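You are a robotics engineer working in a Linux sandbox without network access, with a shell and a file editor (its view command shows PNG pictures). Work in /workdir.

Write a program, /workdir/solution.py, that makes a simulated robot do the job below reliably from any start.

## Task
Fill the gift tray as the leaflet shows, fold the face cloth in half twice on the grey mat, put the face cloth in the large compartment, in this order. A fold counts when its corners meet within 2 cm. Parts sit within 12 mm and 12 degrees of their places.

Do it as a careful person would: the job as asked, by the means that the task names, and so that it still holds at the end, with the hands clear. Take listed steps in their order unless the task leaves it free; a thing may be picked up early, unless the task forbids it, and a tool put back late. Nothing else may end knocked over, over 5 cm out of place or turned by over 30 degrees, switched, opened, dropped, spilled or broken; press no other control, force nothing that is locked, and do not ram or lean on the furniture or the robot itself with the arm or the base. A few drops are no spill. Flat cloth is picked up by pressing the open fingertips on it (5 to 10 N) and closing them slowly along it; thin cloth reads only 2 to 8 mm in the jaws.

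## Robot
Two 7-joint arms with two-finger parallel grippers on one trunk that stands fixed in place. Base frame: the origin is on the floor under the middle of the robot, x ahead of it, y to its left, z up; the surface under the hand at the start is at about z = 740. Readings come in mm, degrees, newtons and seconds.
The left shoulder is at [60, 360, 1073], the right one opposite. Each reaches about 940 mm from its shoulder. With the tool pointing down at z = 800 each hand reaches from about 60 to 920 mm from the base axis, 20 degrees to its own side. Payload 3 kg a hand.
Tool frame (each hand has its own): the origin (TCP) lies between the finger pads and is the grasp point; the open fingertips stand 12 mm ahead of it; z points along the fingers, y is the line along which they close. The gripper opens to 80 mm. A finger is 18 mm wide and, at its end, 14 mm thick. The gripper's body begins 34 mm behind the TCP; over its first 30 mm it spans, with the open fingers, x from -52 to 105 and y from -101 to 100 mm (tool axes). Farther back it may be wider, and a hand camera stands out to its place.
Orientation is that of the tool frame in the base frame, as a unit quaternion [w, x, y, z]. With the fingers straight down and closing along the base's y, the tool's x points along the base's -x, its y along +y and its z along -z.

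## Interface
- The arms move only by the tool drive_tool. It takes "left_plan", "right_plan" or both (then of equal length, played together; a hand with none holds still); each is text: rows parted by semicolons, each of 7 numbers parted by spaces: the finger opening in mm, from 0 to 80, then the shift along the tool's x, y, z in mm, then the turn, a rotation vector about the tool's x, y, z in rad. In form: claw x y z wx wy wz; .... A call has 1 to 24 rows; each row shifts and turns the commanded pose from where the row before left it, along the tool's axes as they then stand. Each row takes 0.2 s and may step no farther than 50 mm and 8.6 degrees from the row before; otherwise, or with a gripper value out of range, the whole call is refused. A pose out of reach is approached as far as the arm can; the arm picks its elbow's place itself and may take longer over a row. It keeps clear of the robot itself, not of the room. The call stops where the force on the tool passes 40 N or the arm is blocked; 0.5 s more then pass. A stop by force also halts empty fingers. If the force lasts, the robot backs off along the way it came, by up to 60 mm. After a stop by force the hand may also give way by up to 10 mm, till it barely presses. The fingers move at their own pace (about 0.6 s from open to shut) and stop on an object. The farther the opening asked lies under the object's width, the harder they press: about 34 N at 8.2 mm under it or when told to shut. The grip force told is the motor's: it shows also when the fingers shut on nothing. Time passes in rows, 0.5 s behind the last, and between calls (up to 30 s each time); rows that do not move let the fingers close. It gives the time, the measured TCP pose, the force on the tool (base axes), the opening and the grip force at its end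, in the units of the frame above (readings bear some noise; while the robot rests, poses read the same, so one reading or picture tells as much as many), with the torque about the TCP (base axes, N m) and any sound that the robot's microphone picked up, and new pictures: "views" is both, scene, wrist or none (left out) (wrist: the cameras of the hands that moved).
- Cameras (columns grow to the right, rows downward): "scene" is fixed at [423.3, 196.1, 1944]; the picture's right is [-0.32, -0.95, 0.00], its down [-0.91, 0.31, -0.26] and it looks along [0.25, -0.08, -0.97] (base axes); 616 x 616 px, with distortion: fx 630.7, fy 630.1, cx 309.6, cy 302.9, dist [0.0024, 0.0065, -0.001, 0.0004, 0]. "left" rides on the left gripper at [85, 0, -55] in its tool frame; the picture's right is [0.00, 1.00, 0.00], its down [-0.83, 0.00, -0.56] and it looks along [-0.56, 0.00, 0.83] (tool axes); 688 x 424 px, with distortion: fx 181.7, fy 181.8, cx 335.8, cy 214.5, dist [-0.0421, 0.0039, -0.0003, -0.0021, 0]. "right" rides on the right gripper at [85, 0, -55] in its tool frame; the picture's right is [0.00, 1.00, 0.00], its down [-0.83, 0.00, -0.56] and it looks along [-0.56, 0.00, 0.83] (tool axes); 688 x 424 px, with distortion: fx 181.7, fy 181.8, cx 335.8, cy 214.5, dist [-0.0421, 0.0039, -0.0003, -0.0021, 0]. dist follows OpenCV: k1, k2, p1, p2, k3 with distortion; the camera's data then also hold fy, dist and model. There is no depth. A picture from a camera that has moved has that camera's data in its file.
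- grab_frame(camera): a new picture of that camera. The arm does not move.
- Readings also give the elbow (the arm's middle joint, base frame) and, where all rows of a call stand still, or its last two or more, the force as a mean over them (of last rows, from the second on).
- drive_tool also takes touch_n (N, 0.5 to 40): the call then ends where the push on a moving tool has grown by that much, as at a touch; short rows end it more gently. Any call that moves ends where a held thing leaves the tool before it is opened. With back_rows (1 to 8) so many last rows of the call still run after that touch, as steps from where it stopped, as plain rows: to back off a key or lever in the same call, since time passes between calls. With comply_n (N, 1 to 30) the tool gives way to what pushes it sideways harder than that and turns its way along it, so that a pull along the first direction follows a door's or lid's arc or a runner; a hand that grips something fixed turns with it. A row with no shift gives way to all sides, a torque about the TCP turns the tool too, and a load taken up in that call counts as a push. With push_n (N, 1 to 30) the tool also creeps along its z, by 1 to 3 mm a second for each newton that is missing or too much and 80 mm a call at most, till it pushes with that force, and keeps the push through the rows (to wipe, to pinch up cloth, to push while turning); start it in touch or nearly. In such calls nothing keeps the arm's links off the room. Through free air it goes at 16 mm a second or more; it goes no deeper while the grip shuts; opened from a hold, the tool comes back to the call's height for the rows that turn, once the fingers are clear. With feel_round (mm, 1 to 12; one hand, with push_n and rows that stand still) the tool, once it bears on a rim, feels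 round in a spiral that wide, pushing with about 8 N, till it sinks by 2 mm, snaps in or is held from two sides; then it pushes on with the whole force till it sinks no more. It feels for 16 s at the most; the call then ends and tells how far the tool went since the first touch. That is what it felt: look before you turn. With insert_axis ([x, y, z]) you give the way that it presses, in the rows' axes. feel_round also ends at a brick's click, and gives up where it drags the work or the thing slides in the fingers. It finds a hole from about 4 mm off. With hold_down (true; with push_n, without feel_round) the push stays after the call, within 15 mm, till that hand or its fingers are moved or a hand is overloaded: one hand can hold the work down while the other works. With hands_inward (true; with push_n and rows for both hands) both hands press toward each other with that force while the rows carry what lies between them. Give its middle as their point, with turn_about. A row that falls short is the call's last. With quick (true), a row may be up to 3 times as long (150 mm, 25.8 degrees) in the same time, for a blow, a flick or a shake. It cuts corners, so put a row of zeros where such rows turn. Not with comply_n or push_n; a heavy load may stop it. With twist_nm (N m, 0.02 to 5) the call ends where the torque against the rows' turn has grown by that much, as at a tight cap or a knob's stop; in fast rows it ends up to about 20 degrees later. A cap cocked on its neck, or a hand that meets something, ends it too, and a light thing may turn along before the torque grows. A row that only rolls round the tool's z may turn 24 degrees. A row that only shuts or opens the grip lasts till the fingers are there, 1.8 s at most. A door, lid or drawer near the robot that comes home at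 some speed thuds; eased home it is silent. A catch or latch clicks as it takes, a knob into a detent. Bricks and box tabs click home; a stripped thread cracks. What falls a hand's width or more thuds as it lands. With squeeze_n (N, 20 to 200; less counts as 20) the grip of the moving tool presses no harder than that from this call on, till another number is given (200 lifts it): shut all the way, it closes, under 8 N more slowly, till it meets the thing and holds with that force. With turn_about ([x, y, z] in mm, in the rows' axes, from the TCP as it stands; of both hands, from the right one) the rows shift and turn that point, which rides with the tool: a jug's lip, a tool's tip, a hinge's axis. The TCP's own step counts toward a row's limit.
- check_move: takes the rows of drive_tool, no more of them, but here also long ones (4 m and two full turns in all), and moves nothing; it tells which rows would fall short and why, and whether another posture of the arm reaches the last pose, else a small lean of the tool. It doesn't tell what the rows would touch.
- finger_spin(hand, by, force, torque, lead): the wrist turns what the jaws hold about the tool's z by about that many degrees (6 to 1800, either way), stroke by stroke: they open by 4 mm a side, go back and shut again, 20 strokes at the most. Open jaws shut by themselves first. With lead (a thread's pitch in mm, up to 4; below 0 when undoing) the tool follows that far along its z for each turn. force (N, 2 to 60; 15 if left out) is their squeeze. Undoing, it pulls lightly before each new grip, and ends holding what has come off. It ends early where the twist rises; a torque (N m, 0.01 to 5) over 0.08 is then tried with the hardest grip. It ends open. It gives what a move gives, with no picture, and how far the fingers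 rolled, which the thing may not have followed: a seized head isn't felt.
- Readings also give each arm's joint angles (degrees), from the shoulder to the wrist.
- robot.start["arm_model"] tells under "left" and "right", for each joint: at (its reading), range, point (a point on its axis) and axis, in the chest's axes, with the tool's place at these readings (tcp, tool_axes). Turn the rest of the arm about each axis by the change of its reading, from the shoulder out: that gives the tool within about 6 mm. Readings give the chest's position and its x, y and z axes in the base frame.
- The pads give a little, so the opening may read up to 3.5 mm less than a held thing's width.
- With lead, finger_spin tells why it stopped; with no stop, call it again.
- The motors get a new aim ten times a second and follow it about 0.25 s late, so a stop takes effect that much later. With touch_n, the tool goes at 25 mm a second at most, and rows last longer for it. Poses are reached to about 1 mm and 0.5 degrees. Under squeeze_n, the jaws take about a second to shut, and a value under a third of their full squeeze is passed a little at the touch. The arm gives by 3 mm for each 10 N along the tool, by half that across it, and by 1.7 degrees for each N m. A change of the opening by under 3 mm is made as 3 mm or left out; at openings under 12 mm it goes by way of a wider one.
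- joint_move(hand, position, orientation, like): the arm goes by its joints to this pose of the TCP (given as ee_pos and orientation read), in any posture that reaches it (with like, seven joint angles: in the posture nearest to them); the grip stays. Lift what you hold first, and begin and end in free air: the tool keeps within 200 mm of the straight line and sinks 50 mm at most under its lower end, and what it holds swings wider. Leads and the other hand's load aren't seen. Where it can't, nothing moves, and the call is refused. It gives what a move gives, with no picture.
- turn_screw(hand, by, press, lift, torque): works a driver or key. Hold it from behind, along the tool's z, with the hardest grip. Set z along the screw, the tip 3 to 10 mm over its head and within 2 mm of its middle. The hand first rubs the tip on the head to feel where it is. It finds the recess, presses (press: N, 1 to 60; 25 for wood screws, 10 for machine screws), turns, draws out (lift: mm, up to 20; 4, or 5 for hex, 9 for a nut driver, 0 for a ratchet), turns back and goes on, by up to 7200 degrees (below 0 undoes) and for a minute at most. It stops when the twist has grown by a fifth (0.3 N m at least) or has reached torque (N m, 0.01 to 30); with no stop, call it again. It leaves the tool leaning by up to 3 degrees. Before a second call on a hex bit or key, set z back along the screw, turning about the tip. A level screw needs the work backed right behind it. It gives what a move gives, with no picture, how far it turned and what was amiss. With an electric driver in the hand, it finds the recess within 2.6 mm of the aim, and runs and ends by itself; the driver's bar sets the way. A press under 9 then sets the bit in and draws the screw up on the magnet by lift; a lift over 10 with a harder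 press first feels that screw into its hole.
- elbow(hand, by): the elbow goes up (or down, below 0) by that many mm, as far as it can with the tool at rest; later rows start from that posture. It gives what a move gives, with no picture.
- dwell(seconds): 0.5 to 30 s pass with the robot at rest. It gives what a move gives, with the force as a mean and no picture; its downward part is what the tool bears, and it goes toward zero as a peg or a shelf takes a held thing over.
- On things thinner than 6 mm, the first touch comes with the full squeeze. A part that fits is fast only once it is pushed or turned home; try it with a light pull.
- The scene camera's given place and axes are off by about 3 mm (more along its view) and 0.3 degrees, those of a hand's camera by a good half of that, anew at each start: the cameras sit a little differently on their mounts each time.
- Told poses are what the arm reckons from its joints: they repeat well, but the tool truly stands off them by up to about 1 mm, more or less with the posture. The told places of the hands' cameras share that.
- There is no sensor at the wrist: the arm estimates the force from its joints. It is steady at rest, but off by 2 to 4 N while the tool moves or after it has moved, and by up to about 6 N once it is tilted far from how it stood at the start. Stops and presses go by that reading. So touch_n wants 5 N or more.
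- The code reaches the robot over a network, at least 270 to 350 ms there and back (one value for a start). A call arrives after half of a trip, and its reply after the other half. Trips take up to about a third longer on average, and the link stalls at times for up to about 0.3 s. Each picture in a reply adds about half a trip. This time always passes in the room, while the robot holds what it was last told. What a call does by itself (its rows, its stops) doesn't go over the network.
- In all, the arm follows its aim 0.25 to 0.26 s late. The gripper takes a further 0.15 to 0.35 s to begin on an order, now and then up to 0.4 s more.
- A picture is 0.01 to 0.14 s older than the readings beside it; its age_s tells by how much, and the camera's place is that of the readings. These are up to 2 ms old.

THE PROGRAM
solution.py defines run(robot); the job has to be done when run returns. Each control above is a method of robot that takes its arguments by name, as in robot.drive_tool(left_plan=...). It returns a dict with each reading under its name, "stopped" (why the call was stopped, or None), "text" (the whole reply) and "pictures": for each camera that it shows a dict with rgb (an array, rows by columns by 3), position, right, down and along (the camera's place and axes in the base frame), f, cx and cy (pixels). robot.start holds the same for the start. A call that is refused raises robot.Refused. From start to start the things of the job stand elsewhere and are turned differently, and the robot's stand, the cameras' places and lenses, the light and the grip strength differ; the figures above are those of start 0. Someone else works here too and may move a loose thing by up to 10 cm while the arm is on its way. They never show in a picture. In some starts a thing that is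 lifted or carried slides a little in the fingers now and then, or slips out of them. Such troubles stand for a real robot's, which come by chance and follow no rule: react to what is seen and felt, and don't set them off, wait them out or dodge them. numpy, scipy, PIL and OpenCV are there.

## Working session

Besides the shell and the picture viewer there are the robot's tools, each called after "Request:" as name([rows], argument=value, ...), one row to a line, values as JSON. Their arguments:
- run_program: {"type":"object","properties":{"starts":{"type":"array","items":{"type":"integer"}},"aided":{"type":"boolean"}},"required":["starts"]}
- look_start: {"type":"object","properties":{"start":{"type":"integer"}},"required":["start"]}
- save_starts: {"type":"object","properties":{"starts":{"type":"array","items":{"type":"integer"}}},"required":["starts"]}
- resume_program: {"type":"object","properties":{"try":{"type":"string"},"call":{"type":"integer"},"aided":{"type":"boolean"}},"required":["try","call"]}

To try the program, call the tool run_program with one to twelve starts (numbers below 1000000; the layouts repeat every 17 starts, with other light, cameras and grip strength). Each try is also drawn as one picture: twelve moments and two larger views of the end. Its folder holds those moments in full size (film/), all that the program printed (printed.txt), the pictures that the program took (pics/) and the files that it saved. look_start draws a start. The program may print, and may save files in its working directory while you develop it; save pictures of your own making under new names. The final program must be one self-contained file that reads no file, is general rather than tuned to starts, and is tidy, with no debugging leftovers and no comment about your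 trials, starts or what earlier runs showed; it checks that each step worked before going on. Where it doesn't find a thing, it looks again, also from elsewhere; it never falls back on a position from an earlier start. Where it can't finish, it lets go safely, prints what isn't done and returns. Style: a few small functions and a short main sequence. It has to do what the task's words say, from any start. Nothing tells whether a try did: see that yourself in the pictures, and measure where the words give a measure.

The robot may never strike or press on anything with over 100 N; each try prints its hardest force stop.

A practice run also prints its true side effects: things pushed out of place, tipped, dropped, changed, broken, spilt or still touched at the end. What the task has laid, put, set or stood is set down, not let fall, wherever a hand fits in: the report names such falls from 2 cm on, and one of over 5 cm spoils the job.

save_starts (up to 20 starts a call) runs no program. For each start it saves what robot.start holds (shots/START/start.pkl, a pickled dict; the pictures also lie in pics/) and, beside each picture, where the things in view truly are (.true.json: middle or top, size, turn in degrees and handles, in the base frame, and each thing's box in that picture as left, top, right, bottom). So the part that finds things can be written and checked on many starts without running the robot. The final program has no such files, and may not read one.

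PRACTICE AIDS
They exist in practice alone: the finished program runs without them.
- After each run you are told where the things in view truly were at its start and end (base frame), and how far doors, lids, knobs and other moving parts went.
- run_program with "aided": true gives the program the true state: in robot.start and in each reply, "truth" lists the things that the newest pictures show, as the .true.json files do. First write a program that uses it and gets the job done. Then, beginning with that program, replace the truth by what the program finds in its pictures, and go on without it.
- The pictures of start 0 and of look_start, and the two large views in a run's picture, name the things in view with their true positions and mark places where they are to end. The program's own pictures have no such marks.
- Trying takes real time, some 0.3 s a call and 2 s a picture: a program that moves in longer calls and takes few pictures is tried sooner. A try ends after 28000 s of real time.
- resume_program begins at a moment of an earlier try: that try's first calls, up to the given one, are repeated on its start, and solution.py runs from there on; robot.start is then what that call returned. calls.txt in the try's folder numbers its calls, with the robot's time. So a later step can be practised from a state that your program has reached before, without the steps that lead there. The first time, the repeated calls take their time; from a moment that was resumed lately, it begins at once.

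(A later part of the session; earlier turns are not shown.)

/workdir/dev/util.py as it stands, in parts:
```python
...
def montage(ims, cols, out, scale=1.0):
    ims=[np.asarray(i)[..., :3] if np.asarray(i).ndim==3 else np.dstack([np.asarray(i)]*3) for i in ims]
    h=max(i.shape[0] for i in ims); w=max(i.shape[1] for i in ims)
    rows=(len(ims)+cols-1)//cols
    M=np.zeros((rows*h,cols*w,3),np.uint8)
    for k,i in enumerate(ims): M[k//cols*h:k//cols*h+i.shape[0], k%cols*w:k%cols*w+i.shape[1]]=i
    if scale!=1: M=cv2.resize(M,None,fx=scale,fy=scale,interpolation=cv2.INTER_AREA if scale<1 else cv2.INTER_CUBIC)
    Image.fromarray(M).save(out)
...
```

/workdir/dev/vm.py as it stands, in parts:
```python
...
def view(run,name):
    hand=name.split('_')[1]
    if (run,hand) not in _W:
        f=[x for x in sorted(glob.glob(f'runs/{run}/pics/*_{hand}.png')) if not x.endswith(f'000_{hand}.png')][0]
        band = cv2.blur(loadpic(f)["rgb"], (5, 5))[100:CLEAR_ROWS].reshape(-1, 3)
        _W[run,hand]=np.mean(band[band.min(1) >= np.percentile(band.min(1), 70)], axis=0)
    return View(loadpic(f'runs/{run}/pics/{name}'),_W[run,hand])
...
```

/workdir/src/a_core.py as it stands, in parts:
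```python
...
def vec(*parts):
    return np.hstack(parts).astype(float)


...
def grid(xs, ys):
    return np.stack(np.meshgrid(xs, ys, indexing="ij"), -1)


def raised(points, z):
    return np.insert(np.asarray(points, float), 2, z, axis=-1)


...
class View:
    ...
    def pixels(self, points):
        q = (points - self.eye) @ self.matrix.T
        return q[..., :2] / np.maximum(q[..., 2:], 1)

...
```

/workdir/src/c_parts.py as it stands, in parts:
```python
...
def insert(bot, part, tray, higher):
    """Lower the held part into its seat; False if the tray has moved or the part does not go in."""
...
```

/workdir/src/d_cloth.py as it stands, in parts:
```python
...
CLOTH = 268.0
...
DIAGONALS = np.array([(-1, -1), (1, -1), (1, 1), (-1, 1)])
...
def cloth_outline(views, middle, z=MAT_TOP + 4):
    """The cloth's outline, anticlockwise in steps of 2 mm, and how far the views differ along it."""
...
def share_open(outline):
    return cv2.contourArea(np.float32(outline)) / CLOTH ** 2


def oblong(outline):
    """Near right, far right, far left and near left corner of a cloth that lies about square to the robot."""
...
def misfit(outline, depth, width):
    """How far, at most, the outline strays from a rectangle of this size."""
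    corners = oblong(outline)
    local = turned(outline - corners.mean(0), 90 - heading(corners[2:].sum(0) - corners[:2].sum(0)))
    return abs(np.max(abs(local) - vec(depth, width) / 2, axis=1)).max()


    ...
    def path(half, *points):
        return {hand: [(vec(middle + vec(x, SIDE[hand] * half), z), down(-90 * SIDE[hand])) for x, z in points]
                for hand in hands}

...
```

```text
truly, at the start (base frame, mm): soap dish middle [870.0, 426.0, 752.0], turned -58.0 degrees; gift soap middle [736.0, 364.0, 752.0], turned -3.0 degrees; lip balm stick middle [582.0, 407.0, 770.0], turned -60.0 degrees; face cloth middle [677.0, 124.0, 764.0], its own corners [[686.0, 186.0, 746.0], [627.0, 113.0, 745.0], [721.0, -12.0, 745.0], [746.0, 189.0, 745.0]], 32% lying open; grey mat top [705.0, 90.0, 742.0], turned -90.0 degrees; large compartment top [628.0, -225.0, 746.0], turned -90.0 degrees; gift tray middle [675.0, -225.0, 754.0], turned -90.0 degrees; brown mailer left inner wall middle [630.0, -454.0, 741.0], turned to -0.0 degrees (shut 90.0, open 0.0); thumb nut middle [545.0, 695.0, 748.0], turned -90.0 degrees; brown mailer left wall top middle [630.0, -485.0, 741.0], turned to -0.0 degrees (shut 90.0, open 0.0); brown mailer left outer wall middle [630.0, -517.0, 741.0], turned to -0.0 degrees (shut 90.0, open 0.0); brown mailer left back ear middle [709.0, -528.0, 741.0], turned to 0.0 degrees (shut 90.0, open 0.0); brown mailer left front ear middle [550.0, -528.0, 741.0], turned to -0.0 degrees (shut 90.0, open 0.0)
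truly, at the end (base frame, mm): soap dish middle [769.0, -205.0, 758.0], turned -90.0 degrees; gift soap middle [770.0, -205.0, 774.0], turned -90.0 degrees; lip balm stick middle [769.0, -291.0, 776.0], turned -61.0 degrees; face cloth middle [669.0, 47.0, 745.0], its own corners [[541.0, 180.0, 745.0], [805.0, 175.0, 752.0], [808.0, -80.0, 745.0], [540.0, -87.0, 745.0]], 99% lying open; grey mat top [705.0, 90.0, 742.0], turned -90.0 degrees; large compartment top [628.0, -225.0, 746.0], turned -90.0 degrees; gift tray leaflet middle [999.0, 15.0, 873.0], turned -90.0 degrees; gift tray middle [675.0, -225.0, 754.0], turned -90.0 degrees; long divider middle [762.0, 532.0, 768.0], turned -90.0 degrees; long divider middle [717.0, 532.0, 768.0], turned -90.0 degrees; board holder middle [695.0, 532.0, 749.0], turned -90.0 degrees; side wall middle [672.0, 532.0, 768.0], turned -90.0 degrees; side wall middle [627.0, 532.0, 768.0], turned -90.0 degrees
truly, parts that move: brown mailer left inner wall turns from 90 (shut) to 0 (open) degrees: -0 at the start, -0 to -0 on the way, -0 at the end; brown mailer left wall top turns from 90 (shut) to 0 (open) degrees: -0 at the start, -0 to -0 on the way, -0 at the end; brown mailer left outer wall turns from 90 (shut) to 0 (open) degrees: -0 at the start, -0 to -0 on the way, -0 at the end; brown mailer left back ear turns from 90 (shut) to 0 (open) degrees: 0 at the start, 0 to 0 on the way, 0 at the end; brown mailer left front ear turns from 90 (shut) to 0 (open) degrees: -0 at the start, -0 to -0 on the way, -0 at the end; brown mailer left lid wing turns from 90 (shut) to 0 (open) degrees: 0 at the start, 0 to 0 on the way, 0 at the end; brown mailer front wall turns from 90 (shut) to 0 (open) degrees: 0 at the start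, 0 to 0 on the way, 0 at the end; brown mailer back wall turns from 90 (shut) to 0 (open) degrees: -0 at the start, -0 to -0 on the way, -0 at the end
Looking again: the face cloth is not in the fingers
Looking again: the face cloth is not in the fingers
Starting over with the face cloth: a place was out of reach
Starting over with the face cloth: a place was out of reach
Starting over with the face cloth: a place was out of reach
Starting over with the face cloth: a place was out of reach
Starting over with the face cloth: a place was out of reach
Stopped, because the face cloth does not lie folded in the large compartment. Not done: fold and put away the face cloth.

start 307: the program ran to its end; ended at 783 s after 332 calls; force stops 0; side effects: none; picture: runs/041_start307/film.png
truly, at the start (base frame, mm): soap dish middle [617.0, 251.0, 752.0], turned 155.0 degrees; gift soap middle [502.0, 270.0, 752.0], turned 153.0 degrees; lip balm stick middle [773.0, 238.0, 770.0], turned -96.0 degrees; face cloth middle [685.0, -49.0, 763.0], its own corners [[700.0, 23.0, 748.0], [628.0, -42.0, 745.0], [690.0, -184.0, 745.0], [762.0, 5.0, 745.0]], 32% lying open; grey mat top [655.0, -10.0, 742.0], turned -90.0 degrees; large compartment top [578.0, -325.0, 746.0], turned -90.0 degrees; gift tray middle [625.0, -325.0, 754.0], turned -90.0 degrees; side wall middle [577.0, 432.0, 768.0], turned -90.0 degrees; side wall middle [622.0, 432.0, 768.0], turned -90.0 degrees; long divider middle [667.0, 432.0, 768.0], turned -90.0 degrees; board holder middle [645.0, 432.0, 749.0], turned -90.0 degrees; long divider middle [712.0, 432.0, 768.0], turned -90.0 degrees; gift tray leaflet middle [940.0, -109.0, 873.0], turned -93.0 degrees; brown mailer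 left inner wall middle [580.0, -554.0, 741.0], turned to -0.0 degrees (shut 90.0, open 0.0); brown mailer left wall top middle [580.0, -585.0, 741.0], turned to -0.0 degrees (shut 90.0, open 0.0); brown mailer left outer wall middle [580.0, -617.0, 741.0], turned to -0.0 degrees (shut 90.0, open 0.0)
truly, at the end (base frame, mm): soap dish middle [716.0, -311.0, 758.0], turned 89.0 degrees; gift soap middle [715.0, -311.0, 774.0], turned 89.0 degrees; lip balm stick middle [713.0, -396.0, 776.0], turned -93.0 degrees; face cloth middle [578.0, -334.0, 759.0], its own corners [[513.0, -274.0, 749.0], [517.0, -270.0, 754.0], [517.0, -263.0, 760.0], [515.0, -275.0, 772.0]], 27% lying open; grey mat top [655.0, -10.0, 742.0], turned -90.0 degrees; large compartment top [574.0, -327.0, 746.0], turned -91.0 degrees; side wall middle [622.0, 432.0, 768.0], turned -90.0 degrees; side wall middle [577.0, 432.0, 768.0], turned -90.0 degrees; long divider middle [667.0, 432.0, 768.0], turned -90.0 degrees; long divider middle [712.0, 432.0, 768.0], turned -90.0 degrees; board holder middle [645.0, 432.0, 749.0], turned -90.0 degrees; brown mailer left inner wall middle [580.0, -554.0, 741.0], turned to -0.0 degrees (shut 90.0, open 0.0); brown mailer left wall top middle [580.0, -585.0, 741.0], turned to -0.0 degrees (shut 90.0, open 0.0); gift tray middle [621.0, -328.0, 754.0], turned -91.0 degrees; brown mailer left outer wall middle [580.0, -617.0, 741.0], turned to -0.0 degrees (shut 90.0, open 0.0); thumb nut middle [495.0, 595.0, 748.0], turned -90.0 degrees
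truly, parts that move: brown mailer left inner wall turns from 90 (shut) to 0 (open) degrees: -0 at the start, -0 to -0 on the way, -0 at the end; brown mailer left wall top turns from 90 (shut) to 0 (open) degrees: -0 at the start, -0 to -0 on the way, -0 at the end; brown mailer left outer wall turns from 90 (shut) to 0 (open) degrees: -0 at the start, -0 to -0 on the way, -0 at the end; brown mailer left back ear turns from 90 (shut) to 0 (open) degrees: 0 at the start, 0 to 0 on the way, 0 at the end; brown mailer left lid wing turns from 90 (shut) to 0 (open) degrees: 0 at the start, 0 to 0 on the way, 0 at the end; brown mailer left front ear turns from 90 (shut) to 0 (open) degrees: -0 at the start, -0 to -0 on the way, -0 at the end; brown mailer back wall turns from 90 (shut) to 0 (open) degrees: -0 at the start, -0 to -0 on the way, -0 at the end; brown mailer front wall turns from 90 (shut) to 0 (open) degrees: 0 at the start, 0 to 0 on the way, 0 at the end
Done.

start 308: the program ran to its end; ended at 822 s after 365 calls; force stops 0; side effects: none; picture: runs/041_start308/film.png
truly, at the start (base frame, mm): soap dish middle [806.0, 407.0, 752.0], turned -154.0 degrees; gift soap middle [502.0, 398.0, 752.0], turned 93.0 degrees; lip balm stick middle [610.0, 352.0, 770.0], turned -97.0 degrees; face cloth middle [652.0, 39.0, 764.0], its own corners [[669.0, 112.0, 749.0], [605.0, 48.0, 745.0], [676.0, -91.0, 745.0], [729.0, 98.0, 745.0]], 31% lying open; grey mat top [655.0, 90.0, 742.0], turned -90.0 degrees; large compartment top [578.0, -225.0, 746.0], turned -90.0 degrees; gift tray middle [625.0, -225.0, 754.0], turned -90.0 degrees; thumb nut middle [495.0, 695.0, 748.0], turned -90.0 degrees; gift tray leaflet middle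 [951.0, -13.0, 873.0], turned -90.0 degrees; side wall middle [577.0, 532.0, 768.0], turned -90.0 degrees; brown mailer left inner wall middle [580.0, -454.0, 741.0], turned to -0.0 degrees (shut 90.0, open 0.0); side wall middle [622.0, 532.0, 768.0], turned -90.0 degrees; slab mould base middle [645.0, 800.0, 784.0], turned -90.0 degrees; brown mailer left wall top middle [580.0, -485.0, 741.0], turned to -0.0 degrees (shut 90.0, open 0.0)
truly, at the end (base frame, mm): soap dish middle [719.0, -204.0, 758.0], turned -90.0 degrees; gift soap middle [718.0, -205.0, 774.0], turned 90.0 degrees; lip balm stick middle [718.0, -291.0, 776.0], turned -99.0 degrees; face cloth middle [579.0, -232.0, 759.0], its own corners [[511.0, -174.0, 749.0], [510.0, -174.0, 755.0], [513.0, -167.0, 761.0], [511.0, -181.0, 771.0]], 26% lying open; grey mat top [655.0, 90.0, 742.0], turned -90.0 degrees; large compartment top [578.0, -225.0, 746.0], turned -90.0 degrees; side wall middle [622.0, 532.0, 768.0], turned -90.0 degrees; side wall middle [577.0, 532.0, 768.0], turned -90.0 degrees; long divider middle [667.0, 532.0, 768.0], turned -90.0 degrees; long divider middle [712.0, 532.0, 768.0], turned -90.0 degrees; brown mailer left wall top middle [580.0, -485.0, 741.0], turned to -0.0 degrees (shut 90.0, open 0.0); brown mailer left inner wall middle [580.0, -454.0, 741.0], turned to -0.0 degrees (shut 90.0, open 0.0); board holder middle [645.0, 532.0, 749.0], turned -90.0 degrees; brown mailer left outer wall middle [580.0, -517.0, 741.0], turned to -0.0 degrees (shut 90.0, open 0.0); brown mailer left back ear middle [659.0, -528.0, 741.0], turned to 0.0 degrees (shut 90.0, open 0.0); brown mailer left front ear middle [500.0, -528.0, 741.0], turned to -0.0 degrees (shut 90.0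, open 0.0)
truly, parts that move: brown mailer left inner wall turns from 90 (shut) to 0 (open) degrees: -0 at the start, -0 to -0 on the way, -0 at the end; brown mailer left wall top turns from 90 (shut) to 0 (open) degrees: -0 at the start, -0 to -0 on the way, -0 at the end; brown mailer left outer wall turns from 90 (shut) to 0 (open) degrees: -0 at the start, -0 to -0 on the way, -0 at the end; brown mailer left front ear turns from 90 (shut) to 0 (open) degrees: -0 at the start, -0 to -0 on the way, -0 at the end; brown mailer left back ear turns from 90 (shut) to 0 (open) degrees: 0 at the start, 0 to 0 on the way, 0 at the end; brown mailer left lid wing turns from 90 (shut) to 0 (open) degrees: 0 at the start, 0 to 0 on the way, 0 at the end; brown mailer back wall turns from 90 (shut) to 0 (open) degrees: -0 at the start, -0 to -0 on the way, -0 at the end; brown mailer front wall turns from 90 (shut) to 0 (open) degrees: 0 at the start, 0 to 0 on the way, 0 at the end
Looking again: stopped in row 4 (left hand): the held thing left the tool; the commanded pose is now the measured one
Done.

start 309: the program ran to its end; ended at 894 s after 392 calls; force stops 0; side effects: none; picture: runs/041_start309/film.png
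truly, at the start (base frame, mm): soap dish middle [930.0, 214.0, 752.0], turned 33.0 degrees; gift soap middle [511.0, 251.0, 752.0], turned -73.0 degrees; lip balm stick middle [644.0, 275.0, 770.0], turned 88.0 degrees; face cloth middle [663.0, -52.0, 764.0], its own corners [[683.0, 19.0, 749.0], [615.0, -43.0, 745.0], [661.0, -184.0, 745.0], [742.0, 0.0, 749.0]], 31% lying open; grey mat top [655.0, -10.0, 742.0], turned -90.0 degrees; large compartment top [578.0, -325.0, 746.0], turned -90.0 degrees; gift tray middle [625.0, -325.0, 754.0], turned -90.0 degrees; side wall middle [577.0, 432.0, 768.0], turned -90.0 degrees; side wall middle [622.0, 432.0, 768.0], turned -90.0 degrees; long divider middle [667.0, 432.0, 768.0], turned -90.0 degrees; long divider middle [712.0, 432.0, 768.0], turned -90.0 degrees; board holder middle [645.0, 432.0, 749.0], turned -90.0 degrees; brown mailer left inner wall middle [580.0, -554.0, 741.0], turned to -0.0 degrees (shut 90.0, open 0.0); brown mailer left wall top middle [580.0, -585.0, 741.0], turned to -0.0 degrees (shut 90.0, open 0.0)
truly, at the end (base frame, mm): soap dish middle [718.0, -306.0, 758.0], turned -90.0 degrees; gift soap middle [718.0, -305.0, 774.0], turned -90.0 degrees; lip balm stick middle [720.0, -391.0, 776.0], turned 88.0 degrees; face cloth middle [580.0, -332.0, 759.0], its own corners [[511.0, -273.0, 749.0], [514.0, -273.0, 755.0], [514.0, -268.0, 762.0], [509.0, -283.0, 771.0]], 26% lying open; grey mat top [655.0, -10.0, 742.0], turned -90.0 degrees; large compartment top [578.0, -325.0, 746.0], turned -90.0 degrees; side wall middle [622.0, 432.0, 768.0], turned -90.0 degrees; side wall middle [577.0, 432.0, 768.0], turned -90.0 degrees; long divider middle [667.0, 432.0, 768.0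], turned -90.0 degrees; long divider middle [712.0, 432.0, 768.0], turned -90.0 degrees; board holder middle [645.0, 432.0, 749.0], turned -90.0 degrees; brown mailer left inner wall middle [580.0, -554.0, 741.0], turned to -0.0 degrees (shut 90.0, open 0.0); brown mailer left wall top middle [580.0, -585.0, 741.0], turned to -0.0 degrees (shut 90.0, open 0.0); gift tray middle [625.0, -325.0, 754.0], turned -90.0 degrees; brown mailer left outer wall middle [580.0, -617.0, 741.0], turned to -0.0 degrees (shut 90.0, open 0.0); thumb nut middle [495.0, 595.0, 748.0], turned -90.0 degrees
truly, parts that move: brown mailer left inner wall turns from 90 (shut) to 0 (open) degrees: -0 at the start, -0 to -0 on the way, -0 at the end; brown mailer left wall top turns from 90 (shut) to 0 (open) degrees: -0 at the start, -0 to -0 on the way, -0 at the end; brown mailer left back ear turns from 90 (shut) to 0 (open) degrees: 0 at the start, 0 to 0 on the way, 0 at the end; brown mailer left lid wing turns from 90 (shut) to 0 (open) degrees: 0 at the start, 0 to 0 on the way, 0 at the end; brown mailer left outer wall turns from 90 (shut) to 0 (open) degrees: -0 at the start, -0 to -0 on the way, -0 at the end; brown mailer left front ear turns from 90 (shut) to 0 (open) degrees: -0 at the start, -0 to -0 on the way, -0 at the end; brown mailer back wall turns from 90 (shut) to 0 (open) degrees: -0 at the start, -0 to -0 on the way, -0 at the end; brown mailer front wall turns from 90 (shut) to 0 (open) degrees: 0 at the start, 0 to 0 on the way, 0 at the end
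Looking again: the soap dish has moved
Looking again: the soap dish has moved
Done.

start 310: the program ran to its end; ended at 782 s after 332 calls; force stops 0; side effects: none; picture: runs/041_start310/film.png
truly, at the start (base frame, mm): soap dish middle [788.0, 217.0, 752.0], turned -8.0 degrees; gift soap middle [633.0, 234.0, 752.0], turned 96.0 degrees; lip balm stick middle [593.0, 310.0, 770.0], turned 96.0 degrees; face cloth middle [763.0, 12.0, 763.0], its own corners [[795.0, 73.0, 748.0], [708.0, 30.0, 745.0], [721.0, -113.0, 745.0], [853.0, 44.0, 747.0]], 32% lying open; grey mat top [705.0, -10.0, 742.0], turned -90.0 degrees; large compartment top [628.0, -325.0, 746.0], turned -90.0 degrees; gift tray middle [675.0, -325.0, 754.0], turned -90.0 degrees; side wall middle [672.0, 432.0, 768.0], turned -90.0 degrees; side wall middle [627.0, 432.0, 768.0], turned -90.0 degrees; long divider middle [717.0, 432.0, 768.0], turned -90.0 degrees; long divider middle [762.0, 432.0, 768.0], turned -90.0 degrees; board holder middle [695.0, 432.0, 749.0], turned -90.0 degrees; brown mailer left inner wall middle [630.0, -554.0, 741.0], turned to -0.0 degrees (shut 90.0, open 0.0); brown mailer left wall top middle [630.0, -585.0, 741.0], turned to -0.0 degrees (shut 90.0, open 0.0); brown mailer left outer wall middle [630.0, -617.0, 741.0], turned to -0.0 degrees (shut 90.0, open 0.0); brown mailer left front ear middle [550.0, -628.0, 741.0], turned to -0.0 degrees (shut 90.0, open 0.0)
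truly, at the end (base frame, mm): soap dish middle [770.0, -307.0, 758.0], turned -90.0 degrees; gift soap middle [770.0, -305.0, 774.0], turned 90.0 degrees; lip balm stick middle [768.0, -391.0, 776.0], turned 96.0 degrees; face cloth middle [634.0, -331.0, 760.0], its own corners [[566.0, -272.0, 749.0], [571.0, -271.0, 754.0], [570.0, -265.0, 763.0], [565.0, -278.0, 773.0]], 26% lying open; grey mat top [705.0, -10.0, 742.0], turned -90.0 degrees; large compartment top [628.0, -325.0, 746.0], turned -90.0 degrees; side wall middle [627.0, 432.0, 768.0], turned -90.0 degrees; side wall middle [672.0, 432.0, 768.0], turned -90.0 degrees; long divider middle [717.0, 432.0, 768.0], turned -90.0 degrees; board holder middle [695.0, 432.0, 749.0], turned -90.0 degrees; brown mailer left inner wall middle [630.0, -554.0, 741.0], turned to -0.0 degrees (shut 90.0, open 0.0); long divider middle [762.0, 432.0, 768.0], turned -90.0 degrees; brown mailer left wall top middle [630.0, -585.0, 741.0], turned to -0.0 degrees (shut 90.0, open 0.0); thumb nut middle [545.0, 595.0, 748.0], turned -90.0 degrees; brown mailer left outer wall middle [630.0, -617.0, 741.0], turned to -0.0 degrees (shut 90.0, open 0.0); gift tray middle [675.0, -325.0, 754.0], turned -90.0 degrees
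truly, parts that move: brown mailer left inner wall turns from 90 (shut) to 0 (open) degrees: -0 at the start, -0 to -0 on the way, -0 at the end; brown mailer left wall top turns from 90 (shut) to 0 (open) degrees: -0 at the start, -0 to -0 on the way, -0 at the end; brown mailer left outer wall turns from 90 (shut) to 0 (open) degrees: -0 at the start, -0 to -0 on the way, -0 at the end; brown mailer left front ear turns from 90 (shut) to 0 (open) degrees: -0 at the start, -0 to -0 on the way, -0 at the end; brown mailer left back ear turns from 90 (shut) to 0 (open) degrees: 0 at the start, 0 to 0 on the way, 0 at the end; brown mailer left lid wing turns from 90 (shut) to 0 (open) degrees: 0 at the start, 0 to 0 on the way, 0 at the end; brown mailer front wall turns from 90 (shut) to 0 (open) degrees: 0 at the start, 0 to 0 on the way, 0 at the end
Done.

start 311: the program ran to its end; ended at 2151 s after 908 calls; force stops 0; side effects: none; picture: runs/041_start311/film.png
truly, at the start (base frame, mm): soap dish middle [756.0, 278.0, 752.0], turned -27.0 degrees; gift soap middle [552.0, 339.0, 752.0], turned -72.0 degrees; lip balm stick middle [653.0, 291.0, 770.0], turned 4.0 degrees; face cloth middle [719.0, 53.0, 763.0], its own corners [[731.0, 113.0, 749.0], [664.0, 43.0, 745.0], [739.0, -88.0, 745.0], [775.0, 110.0, 745.0]], 32% lying open; grey mat top [705.0, 40.0, 742.0], turned -90.0 degrees; large compartment top [628.0, -275.0, 746.0], turned -90.0 degrees; gift tray middle [675.0, -275.0, 754.0], turned -90.0 degrees; side wall middle [627.0, 482.0, 768.0], turned -90.0 degrees; side wall middle [672.0, 482.0, 768.0], turned -90.0 degrees; long divider middle [717.0, 482.0, 768.0], turned -90.0 degrees; board holder middle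 [695.0, 482.0, 749.0], turned -90.0 degrees; long divider middle [762.0, 482.0, 768.0], turned -90.0 degrees; brown mailer left inner wall middle [630.0, -504.0, 741.0], turned to -0.0 degrees (shut 90.0, open 0.0)
truly, at the end (base frame, mm): soap dish middle [770.0, -255.0, 758.0], turned -90.0 degrees; gift soap middle [769.0, -255.0, 774.0], turned -90.0 degrees; lip balm stick middle [770.0, -340.0, 776.0], turned 4.0 degrees; face cloth middle [633.0, -283.0, 759.0], its own corners [[573.0, -219.0, 755.0], [573.0, -215.0, 768.0], [563.0, -229.0, 772.0], [569.0, -219.0, 749.0]], 26% lying open; grey mat top [705.0, 40.0, 742.0], turned -90.0 degrees; large compartment top [628.0, -275.0, 746.0], turned -90.0 degrees; side wall middle [627.0, 482.0, 768.0], turned -90.0 degrees; side wall middle [672.0, 482.0, 768.0], turned -90.0 degrees; long divider middle [717.0, 482.0, 768.0], turned -90.0 degrees; brown mailer left inner wall middle [630.0, -504.0, 741.0], turned to -0.0 degrees (shut 90.0, open 0.0); brown mailer left wall top middle [630.0, -535.0, 741.0], turned to -0.0 degrees (shut 90.0, open 0.0); board holder middle [695.0, 482.0, 749.0], turned -90.0 degrees; long divider middle [762.0, 482.0, 768.0], turned -90.0 degrees; brown mailer left outer wall middle [630.0, -567.0, 741.0], turned to -0.0 degrees (shut 90.0, open 0.0); brown mailer left front ear middle [550.0, -578.0, 741.0], turned to -0.0 degrees (shut 90.0, open 0.0); brown mailer left back ear middle [709.0, -578.0, 741.0], turned to 0.0 degrees (shut 90.0, open 0.0)
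truly, parts that move: brown mailer left inner wall turns from 90 (shut) to 0 (open) degrees: -0 at the start, -0 to -0 on the way, -0 at the end; brown mailer left wall top turns from 90 (shut) to 0 (open) degrees: -0 at the start, -0 to -0 on the way, -0 at the end; brown mailer left outer wall turns from 90 (shut) to 0 (open) degrees: -0 at the start, -0 to -0 on the way, -0 at the end; brown mailer left back ear turns from 90 (shut) to 0 (open) degrees: 0 at the start, 0 to 0 on the way, 0 at the end; brown mailer left lid wing turns from 90 (shut) to 0 (open) degrees: 0 at the start, 0 to 0 on the way, 0 at the end; brown mailer left front ear turns from 90 (shut) to 0 (open) degrees: -0 at the start, -0 to -0 on the way, -0 at the end; brown mailer front wall turns from 90 (shut) to 0 (open) degrees: 0 at the start, 0 to 0 on the way, 0 at the end; brown mailer back wall turns from 90 (shut) to 0 (open) degrees: -0 at the start, -0 to -0 on the way, -0 at the end
Looking again: stopped in row 5 (left hand): the held thing left the tool; the commanded pose is now the measured one
Looking again: the gift soap is not in the fingers
Starting over with the face cloth: the corners of the second fold do not meet
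Looking again: the face cloth is not in the fingers
Starting over with the face cloth: the face cloth could not be spread out
Done.
```

```bash
cd /workdir && ls runs/041_start306 && tail -60 runs/041_start306/calls.txt | cut -c1-260
```

```text
calls.txt
film
film.png
pics
printed.txt
solution.py
416 966.9 s drive_tool
417 967.2 s grab_frame
418 973.8 s drive_tool
419 975.4 s drive_tool
420 975.7 s grab_frame
421 979.1 s drive_tool
422 979.4 s grab_frame
423 986.0 s drive_tool
424 987.6 s drive_tool
425 987.9 s grab_frame
426 993.5 s drive_tool
427 997.1 s drive_tool
428 998.6 s joint_move
429 1003.2 s drive_tool
430 1005.1 s joint_move
431 1009.6 s drive_tool
432 1011.6 s drive_tool
433 1015.2 s drive_tool
434 1016.2 s joint_move
435 1020.6 s drive_tool
436 1020.9 s grab_frame
437 1023.1 s drive_tool
438 1023.5 s grab_frame
439 1027.6 s drive_tool
440 1027.9 s grab_frame
441 1028.4 s grab_frame
442 1030.8 s drive_tool
443 1031.1 s grab_frame
444 1031.6 s grab_frame
445 1035.6 s drive_tool
446 1036.9 s joint_move
447 1040.3 s drive_tool
448 1040.6 s grab_frame
449 1046.4 s drive_tool
450 1048.1 s drive_tool
451 1048.4 s grab_frame
452 1051.0 s drive_tool
453 1051.3 s grab_frame
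454 1057.1 s drive_tool
455 1058.8 s drive_tool
456 1059.1 s grab_frame
457 1064.7 s drive_tool
458 1065.8 s joint_move
459 1069.6 s drive_tool
460 1069.9 s grab_frame
461 1076.5 s drive_tool
462 1078.1 s drive_tool
463 1078.5 s grab_frame
464 1081.1 s drive_tool
465 1081.4 s grab_frame
466 1087.2 s drive_tool
467 1088.8 s drive_tool
468 1089.2 s grab_frame
469 1094.5 s drive_tool
470 1098.1 s drive_tool
471 1099.7 s joint_move
472 1103.6 s drive_tool
473 1104.7 s joint_move
474 1109.0 s drive_tool
475 1111.2 s drive_tool
```

View /workdir/runs/041_start300/film.png

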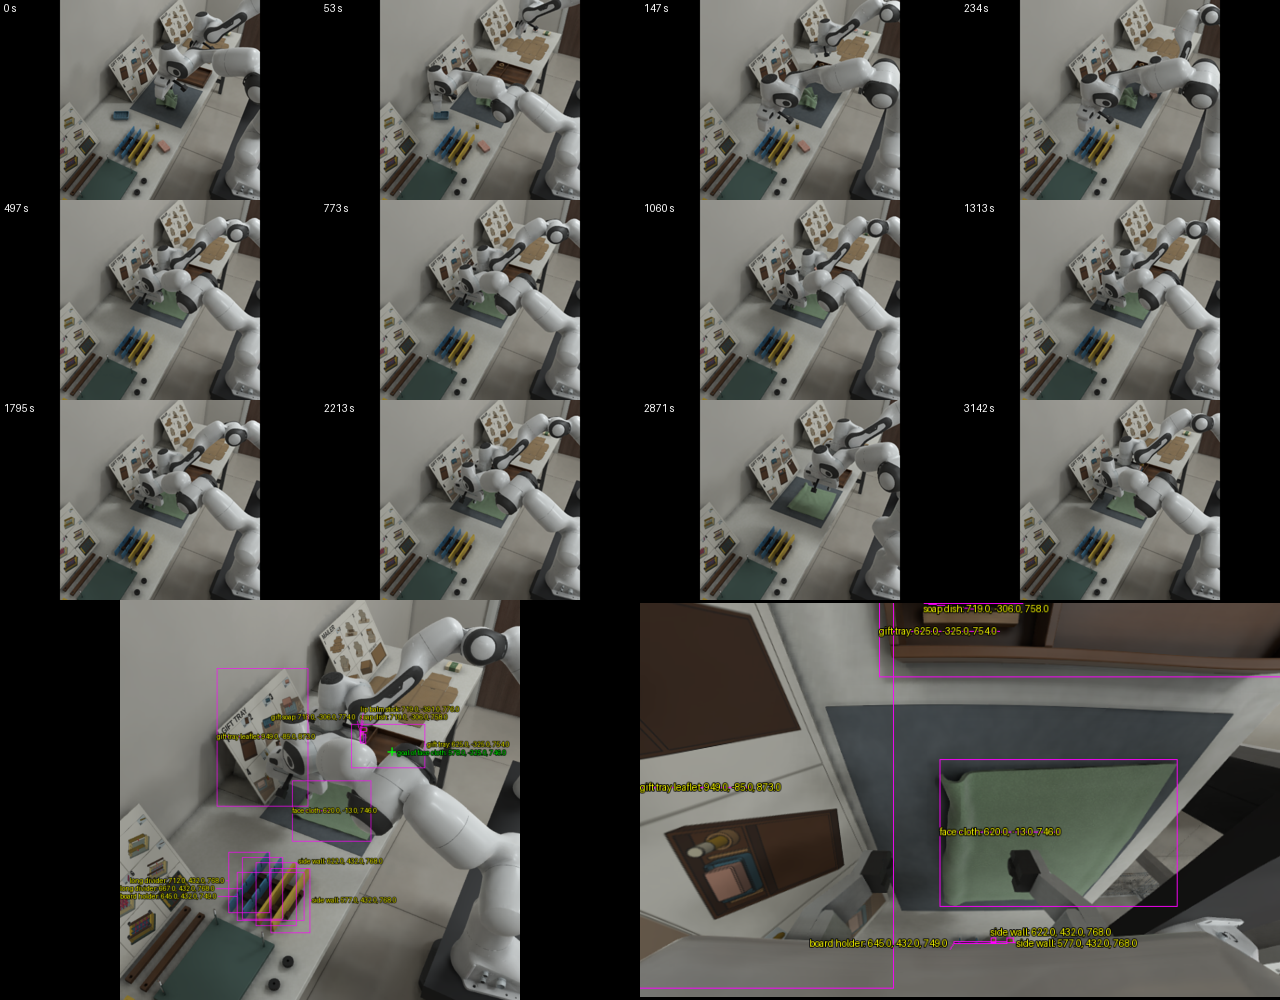

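```bash
cd /workdir && cat dev/util.py dev/vm.py dev/off.py dev/m_cloth.py dev/m_flat.py dev/ed.py; ls runs/041_start300/pics | head; cat runs/041_start300/pics/$(ls runs/041_start300/pics | grep json | tail -1)
```

```text
import pickle, glob, sys, json
import numpy as np, cv2
from PIL import Image
def load(f): return pickle.load(open(f,'rb'))
def montage(ims, cols, out, scale=1.0):
    ims=[np.asarray(i)[..., :3] if np.asarray(i).ndim==3 else np.dstack([np.asarray(i)]*3) for i in ims]
    h=max(i.shape[0] for i in ims); w=max(i.shape[1] for i in ims)
    rows=(len(ims)+cols-1)//cols
    M=np.zeros((rows*h,cols*w,3),np.uint8)
    for k,i in enumerate(ims): M[k//cols*h:k//cols*h+i.shape[0], k%cols*w:k%cols*w+i.shape[1]]=i
    if scale!=1: M=cv2.resize(M,None,fx=scale,fy=scale,interpolation=cv2.INTER_AREA if scale<1 else cv2.INTER_CUBIC)
    Image.fromarray(M).save(out)
def loadpic(f):
    f=f[:-4] if f.endswith('.png') else f
    p=json.load(open(f+'.json')); p={k:(np.array(v) if isinstance(v,list) else v) for k,v in p.items()}
    p['rgb']=np.array(Image.open(f+'.png').convert('RGB')); return p
def project(pic, pts):
    d=np.asarray(pts,float)-pic['position']
    z=d@pic['along']; zz=np.maximum(z,1e-3)
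    x=d@pic['right']/zz; y=d@pic['down']/zz
    k1,k2,p1,p2,k3=pic['dist']; r=x*x+y*y
    g=1+r*(k1+r*(k2+r*k3))
    u=pic['f']*(x*g+2*p1*x*y+p2*(r+2*x*x))+pic['cx']; v=pic['fy']*(y*g+p1*(r+2*y*y)+2*p2*x*y)+pic['cy']
    bad=(z<1)|(r>12)
    return np.stack([np.where(bad,-1e4,u),np.where(bad,-1e4,v)],-1)
def top(pic, c, half, z, mm=1.0, grid=50):
    n=int(2*half/mm)
    xs=c[0]+half-mm*np.arange(n); ys=c[1]+half-mm*np.arange(n)
    X,Y=np.meshgrid(xs,ys,indexing='ij')
    uv=project(pic,np.stack([X,Y,np.full_like(X,z)],-1)).astype(np.float32)
    im=cv2.remap(pic['rgb'],uv[...,0],uv[...,1],cv2.INTER_CUBIC)
    if grid:
        for x in np.arange(np.ceil((c[0]-half)/grid)*grid,c[0]+half,grid):
            for y in np.arange(np.ceil((c[1]-half)/grid)*grid,c[1]+half,grid):
                cv2.drawMarker(im,(int(round((c[1]+half-y)/mm)),int(round((c[0]+half-x)/mm))),(255,255,0),cv2.MARKER_CROSS,4,1)
    return im
import sys; sys.path.insert(0,'dev')
from util import *
import glob
for f in sorted(glob.glob('src/[a-e]*.py')): exec(open(f).read())
_W={}
def view(run,name):
    hand=name.split('_')[1]
    if (run,hand) not in _W:
        f=[x for x in sorted(glob.glob(f'runs/{run}/pics/*_{hand}.png')) if not x.endswith(f'000_{hand}.png')][0]
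        band = cv2.blur(loadpic(f)["rgb"], (5, 5))[100:CLEAR_ROWS].reshape(-1, 3)
        _W[run,hand]=np.mean(band[band.min(1) >= np.percentile(band.min(1), 70)], axis=0)
    return View(loadpic(f'runs/{run}/pics/{name}'),_W[run,hand])
def shown(v,colour):
    im=(np.clip(v.rgb*.9,0,1)*255).astype(np.uint8)
    cv2.drawContours(im,cv2.findContours(v.mask(colour),cv2.RETR_LIST,cv2.CHAIN_APPROX_NONE)[0],-1,(0,255,0),1); return im
if __name__=='__main__':
    vs=[view(sys.argv[1],n) for n in sys.argv[3:]]
    montage([shown(v,sys.argv[2])[40:250,210:470] for v in vs],3,'/tmp/a.png',1.8)
import sys,time,glob; sys.path.insert(0,'/workdir/dev')
from util import load, json, montage, loadpic
exec(''.join(open(f).read() for f in sorted(glob.glob('/workdir/src/*.py'))))
np.set_printoptions(precision=1,suppress=True,linewidth=200)
def rundir(run): return glob.glob('/workdir/runs/%s'%run)[0]
def white(pic):
    band = cv2.blur(pic["rgb"], (5, 5))[100:CLEAR_ROWS].reshape(-1, 3)
    return np.mean(band[band.min(1) >= np.percentile(band.min(1), 70)], axis=0)
def view(run,n):
    f=glob.glob(rundir(run)+'/pics/%03d_[lr]*.png'%n)[0]; cam=f.split('_')[-1]
    first=sorted(glob.glob(rundir(run)+'/pics/*_'+cam))[1]
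    return View(loadpic(f),white(loadpic(first)))
def show(v): return (np.clip(v.rgb*.65,0,1)*255).astype(np.uint8)
import re
def viewc(run,call):
    d=rundir(run)
    looks=[int(re.match(r' #(\d+) look',l).group(1)) for l in open(d+'/log.txt') if re.match(r' #(\d+) look',l)]
    pics=sorted((int(f.split('/')[-1].split('_')[0]) for f in glob.glob(d+'/pics/*.png') if not f.split('/')[-1].startswith('000')))
    return view(run,pics[looks.index(call)])
def loadtop(f):
    r,middle,t,vs=load(f); views=[]
    for eye,m,rgb in vs:
        v=View.__new__(View); v.eye,v.matrix,v.rgb=eye,m,np.float32(rgb); v.hsv=cv2.cvtColor(v.rgb,cv2.COLOR_RGB2HSV); views.append(v)
    return r,middle,t,views

P = {}
def run(robot):
    bot = Bot(robot)
    P["lean"] = 0 if int(TRUTH["soap dish"]["centre"][0]) in (870, 788, 617, 806) else 20; print("P", P)
    mat, views = find_fixture(bot, MAT)
    fold_and_stow(bot, mat)
def run(robot):
    bot = Bot(robot)
    mat, _ = find_fixture(bot, MAT)
    if tuple(TRUTH["soap dish"]["centre"][:2]) in ((930, 214), (698, 213)):
        for part in (DISH, SOAP, BALM):
            fill(bot, part, mat)
        return
    middle = vec(mat.pos[0] - 45, mat.pos[1] * 0.6)
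    flatten(bot, mat, middle, True)
def edit(p,*pairs):
    s=open(p).read()
    for a,b in pairs:
        assert s.count(a)==1,(a,s.count(a)); s=s.replace(a,b)
    open(p,'w').write(s)
def between(p,a,b):
    s=open(p).read(); return s[s.index(a):s.index(b)]
000_left.json
000_left.png
000_right.json
000_right.png
000_scene.json
000_scene.png
005_right.json
005_right.png
007_right.json
007_right.png
{"position": [516.8, -211.1, 1049.5], "right": [-1.0, 0.0017, -0.0032], "down": [-0.001, 0.7184, 0.6956], "along": [0.0034, 0.6956, -0.7184], "f": 181.7, "cx": 335.8, "cy": 214.5, "fy": 181.8, "dist": [-0.0421, 0.0039, -0.0003, -0.0021, 0], "model": "radial", "age_s": 0.052}
```

```bash
cd /workdir && cat > dev/ev_flat.py <<'E'
import sys; sys.path.insert(0,'dev')
from vm import *
np.set_printoptions(precision=0,suppress=True,linewidth=200)
def quads(run):
    fs=sorted((f.split('/')[-1][:-5] for f in glob.glob(f'runs/{run}/pics/*.json')),key=lambda n:int(n.split('_')[0]))[3:]
    out=[];i=0
    while i<len(fs)-3:
        if [n.split('_')[1] for n in fs[i:i+4]]==['left','right']*2: out.append(fs[i:i+4]); i+=4
        else: i+=1
    return out
if __name__=='__main__':
    run=sys.argv[1]; middle=vec(float(sys.argv[2])-45,0.6*float(sys.argv[3])); a,b=int(sys.argv[4]),int(sys.argv[5]); ims=[]
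    for q in quads(run)[a:b]:
        vs=[view(run,n) for n in q]
        o,d=cloth_outline(vs,middle); c=oblong(o)
        print(q[0],'misfit %.1f'%misfit(o,CLOTH,CLOTH),'off %.0f'%abs(abs(c-middle)-CLOTH/2).max(),'share %.2f'%share_open(o),(c-middle-DIAGONALS*CLOTH/2).round().astype(int).tolist())
        st=np.arange(200,-200,-1.5); pts=raised(middle+grid(st,st),746)
        two=[cv2.remap((np.clip(v.rgb*1.3,0,1)*255).astype(np.uint8),np.float32(v.pixels(pts)),None,cv2.INTER_CUBIC) for v in vs[-2:]]
        im=two[1].copy(); im[:,:133]=two[0][:,:133]
        for p in o[::2]: cv2.circle(im,(int((200-(p[1]-middle[1]))/1.5),int((200-(p[0]-middle[0]))/1.5)),0,(255,255,255))
        ims.append(im)
    montage(ims,5,'/tmp/a.png')
E
python3 dev/ev_flat.py 041_start300 655 -10 0 15
```

```text
210_left misfit 86.7 off 124 share 0.29 [[124, 78], [-11, 42], [-36, -60], [98, -67]]
227_left misfit 17.1 off 21 share 0.89 [[10, -1], [-21, 15], [-15, -9], [-6, -8]]
243_left misfit 20.0 off 22 share 0.90 [[22, -5], [-8, 6], [2, -13], [8, -10]]
260_left misfit 16.9 off 22 share 0.93 [[22, -5], [-5, 2], [2, -8], [9, -8]]
275_left misfit 16.4 off 23 share 0.93 [[23, -4], [-2, 6], [2, -7], [10, -10]]
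290_left misfit 16.3 off 21 share 0.92 [[21, -5], [-5, 5], [-1, -8], [8, -12]]
305_left misfit 15.6 off 20 share 0.93 [[20, -6], [-4, 6], [-2, -6], [6, -10]]
320_left misfit 19.0 off 23 share 0.92 [[23, -5], [-6, 6], [1, -7], [10, -7]]
335_left misfit 17.6 off 23 share 0.92 [[23, -8], [-6, 6], [-2, -7], [7, -11]]
354_left misfit 17.7 off 22 share 0.91 [[22, -7], [-6, 8], [-3, -6], [6, -12]]
369_left misfit 18.5 off 20 share 0.91 [[20, -4], [-8, 6], [-2, -8], [6, -11]]
384_left misfit 19.2 off 21 share 0.91 [[21, -6], [-8, 7], [-1, -7], [8, -10]]
399_left misfit 18.3 off 24 share 0.91 [[24, -8], [-3, 8], [-2, -6], [7, -13]]
415_left misfit 17.8 off 21 share 0.93 [[21, -7], [-5, 4], [-3, -2], [7, -12]]
437_left misfit 15.1 off 24 share 0.93 [[24, -8], [-1, 3], [0, -5], [9, -14]]
```

View /tmp/a.png

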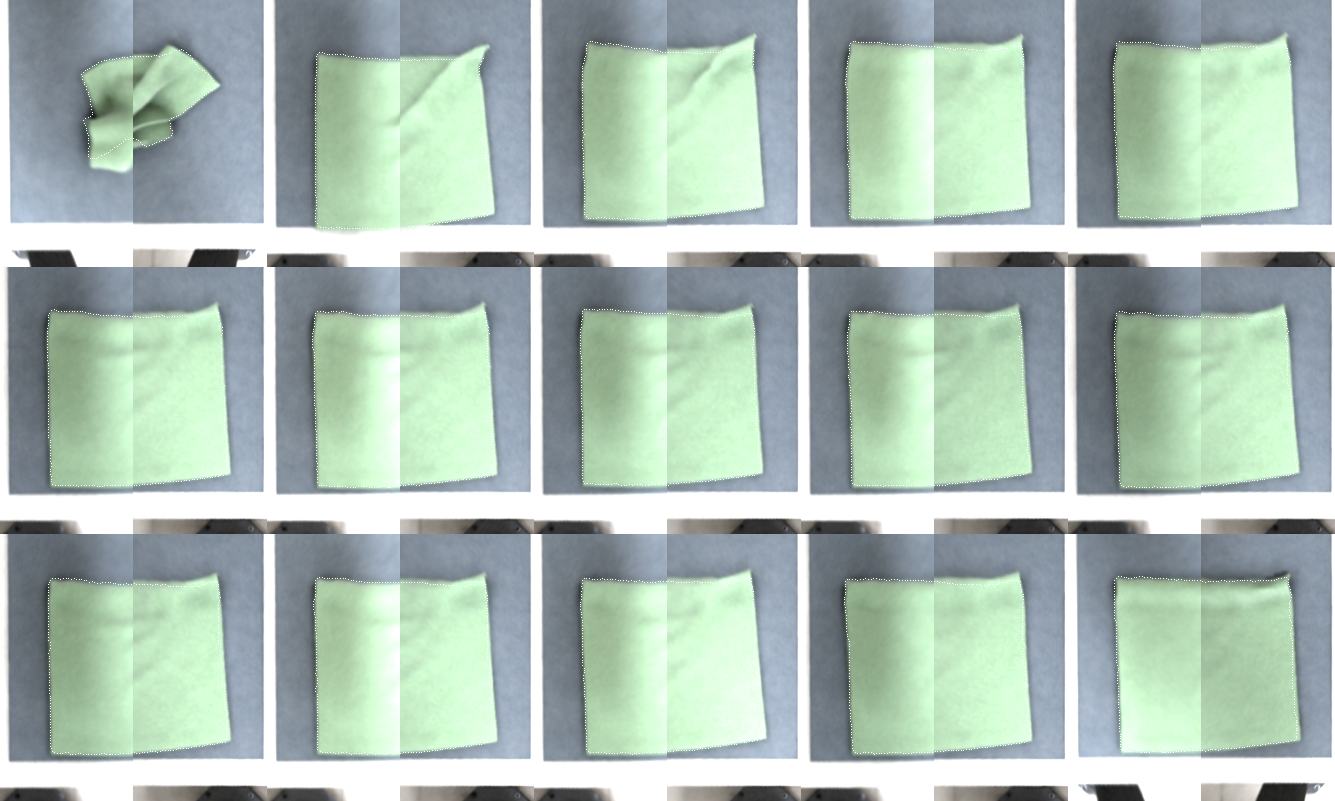

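```bash
cd /workdir && python3 dev/ev_flat.py 041_start306 705 90 0 20 && cp /tmp/a.png /tmp/b.png; echo; python3 dev/ev_flat.py 041_start311 705 40 0 40; python3 -c "
from PIL import Image
for f in 'ab':
    i=Image.open('/tmp/%s.png'%f); i.resize((int(i.width*.75),int(i.height*.75))).save('/tmp/%s.png'%f)"
```

```text
212_left misfit 92.5 off 119 share 0.31 [[105, 149], [-55, 78], [-26, -11], [86, 15]]
229_left misfit 96.0 off 100 share 0.45 [[226, 2], [-15, 0], [17, 15], [100, -56]]
245_left misfit 28.4 off 61 share 0.92 [[61, -20], [30, 6], [4, -7], [8, -34]]
261_left misfit 17.1 off 15 share 0.93 [[15, -6], [-14, 0], [4, -6], [6, -13]]
276_left misfit 9.4 off 35 share 0.95 [[35, -20], [22, 7], [-4, -5], [4, -29]]
288_left misfit 21.3 off 64 share 0.87 [[64, -15], [22, 6], [-6, -5], [20, -33]]
299_left misfit 43.4 off 107 share 0.72 [[107, -4], [23, 6], [-6, -4], [60, -22]]
314_left misfit 9.7 off 18 share 0.96 [[16, 0], [11, 1], [13, -10], [18, -7]]
360_left misfit 11.8 off 18 share 0.96 [[16, -1], [12, 2], [13, -10], [18, -6]]
406_left misfit 10.5 off 18 share 0.96 [[16, -2], [11, 1], [14, -11], [18, -6]]
451_left misfit 10.3 off 17 share 0.96 [[16, -2], [11, 2], [13, -10], [17, -7]]
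496_left misfit 10.6 off 18 share 0.96 [[16, -3], [11, 2], [13, -11], [18, -6]]

272_left misfit 89.7 off 130 share 0.29 [[207, 28], [-7, 38], [12, -63], [138, -20]]
288_left misfit 99.4 off 102 share 0.35 [[256, 15], [-4, 15], [1, 11], [102, -50]]
305_left misfit 10.9 off 45 share 0.96 [[45, -14], [31, 4], [19, -4], [22, -17]]
320_left misfit 7.4 off 17 share 0.98 [[17, -9], [9, 0], [7, -6], [7, -12]]
358_left misfit 72.1 off 128 share 0.50 [[18, -9], [-122, -3], [-128, -9], [8, -7]]
396_left misfit 72.1 off 133 share 0.25 [[9, 128], [-126, 135], [-126, -8], [8, -4]]
460_left misfit 131.9 off 122 share 0.01 [[48, -98], [-122, -99], [-122, -366], [48, -364]]
479_left misfit 90.4 off 134 share 0.30 [[8, 79], [-109, 147], [-134, 16], [45, 30]]
495_left misfit 108.7 off 101 share 0.35 [[236, 13], [-5, 12], [30, -28], [167, -13]]
509_left misfit 97.2 off 127 share 0.32 [[212, 55], [20, 20], [-6, -2], [127, -68]]
525_left misfit 88.0 off 133 share 0.36 [[160, 106], [31, 16], [18, -16], [135, -28]]
544_left misfit 82.8 off 134 share 0.42 [[1, 19], [-134, 55], [-184, 35], [10, 16]]
559_left misfit 71.0 off 119 share 0.51 [[111, -6], [-16, -7], [-18, -12], [119, -11]]
574_left misfit 62.7 off 129 share 0.61 [[102, 24], [14, 5], [13, -4], [139, -2]]
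589_left misfit 67.3 off 131 share 0.60 [[88, 32], [-2, 4], [4, -6], [131, 4]]
605_left misfit 101.8 off 123 share 0.43 [[25, -64], [-9, -37], [-14, -262], [-48, -145]]
624_left misfit 91.1 off 91 share 0.36 [[48, -29], [-177, -30], [-237, 11], [8, 11]]
639_left misfit 48.1 off 73 share 0.71 [[19, 15], [6, 25], [10, -41], [13, -73]]
655_left misfit 43.4 off 42 share 0.75 [[21, 16], [11, 28], [0, -32], [17, -42]]
671_left misfit 30.5 off 38 share 0.83 [[13, 22], [9, 26], [4, -38], [9, -25]]
693_left misfit 38.1 off 48 share 0.81 [[5, 12], [0, 17], [8, -24], [5, -48]]
709_left misfit 34.6 off 45 share 0.81 [[8, 14], [2, 22], [-2, -23], [5, -45]]
724_left misfit 30.2 off 46 share 0.81 [[21, 10], [14, 24], [1, -23], [12, -46]]
740_left misfit 25.5 off 28 share 0.83 [[14, 20], [9, 24], [1, -28], [10, -21]]
755_left misfit 26.8 off 32 share 0.80 [[17, 27], [9, 32], [1, -21], [17, -14]]
770_left misfit 36.0 off 50 share 0.77 [[24, 10], [-5, 21], [6, -18], [14, -50]]
786_left misfit 31.1 off 39 share 0.82 [[6, 16], [1, 14], [1, -23], [10, -39]]
801_left misfit 31.5 off 38 share 0.82 [[6, 20], [0, 19], [-2, -17], [6, -38]]
817_left misfit 28.3 off 34 share 0.85 [[7, 13], [2, 16], [-1, -20], [8, -34]]
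832_left misfit 19.8 off 23 share 0.88 [[22, 8], [15, 16], [13, -19], [18, -23]]
848_left misfit 6.0 off 14 share 0.98 [[11, 11], [7, 10], [4, 6], [14, 9]]
884_left misfit 72.3 off 127 share 0.49 [[12, 12], [-127, 12], [-123, 7], [16, 12]]
921_left misfit 71.7 off 126 share 0.25 [[8, 151], [-126, 152], [-121, 8], [12, 15]]
```

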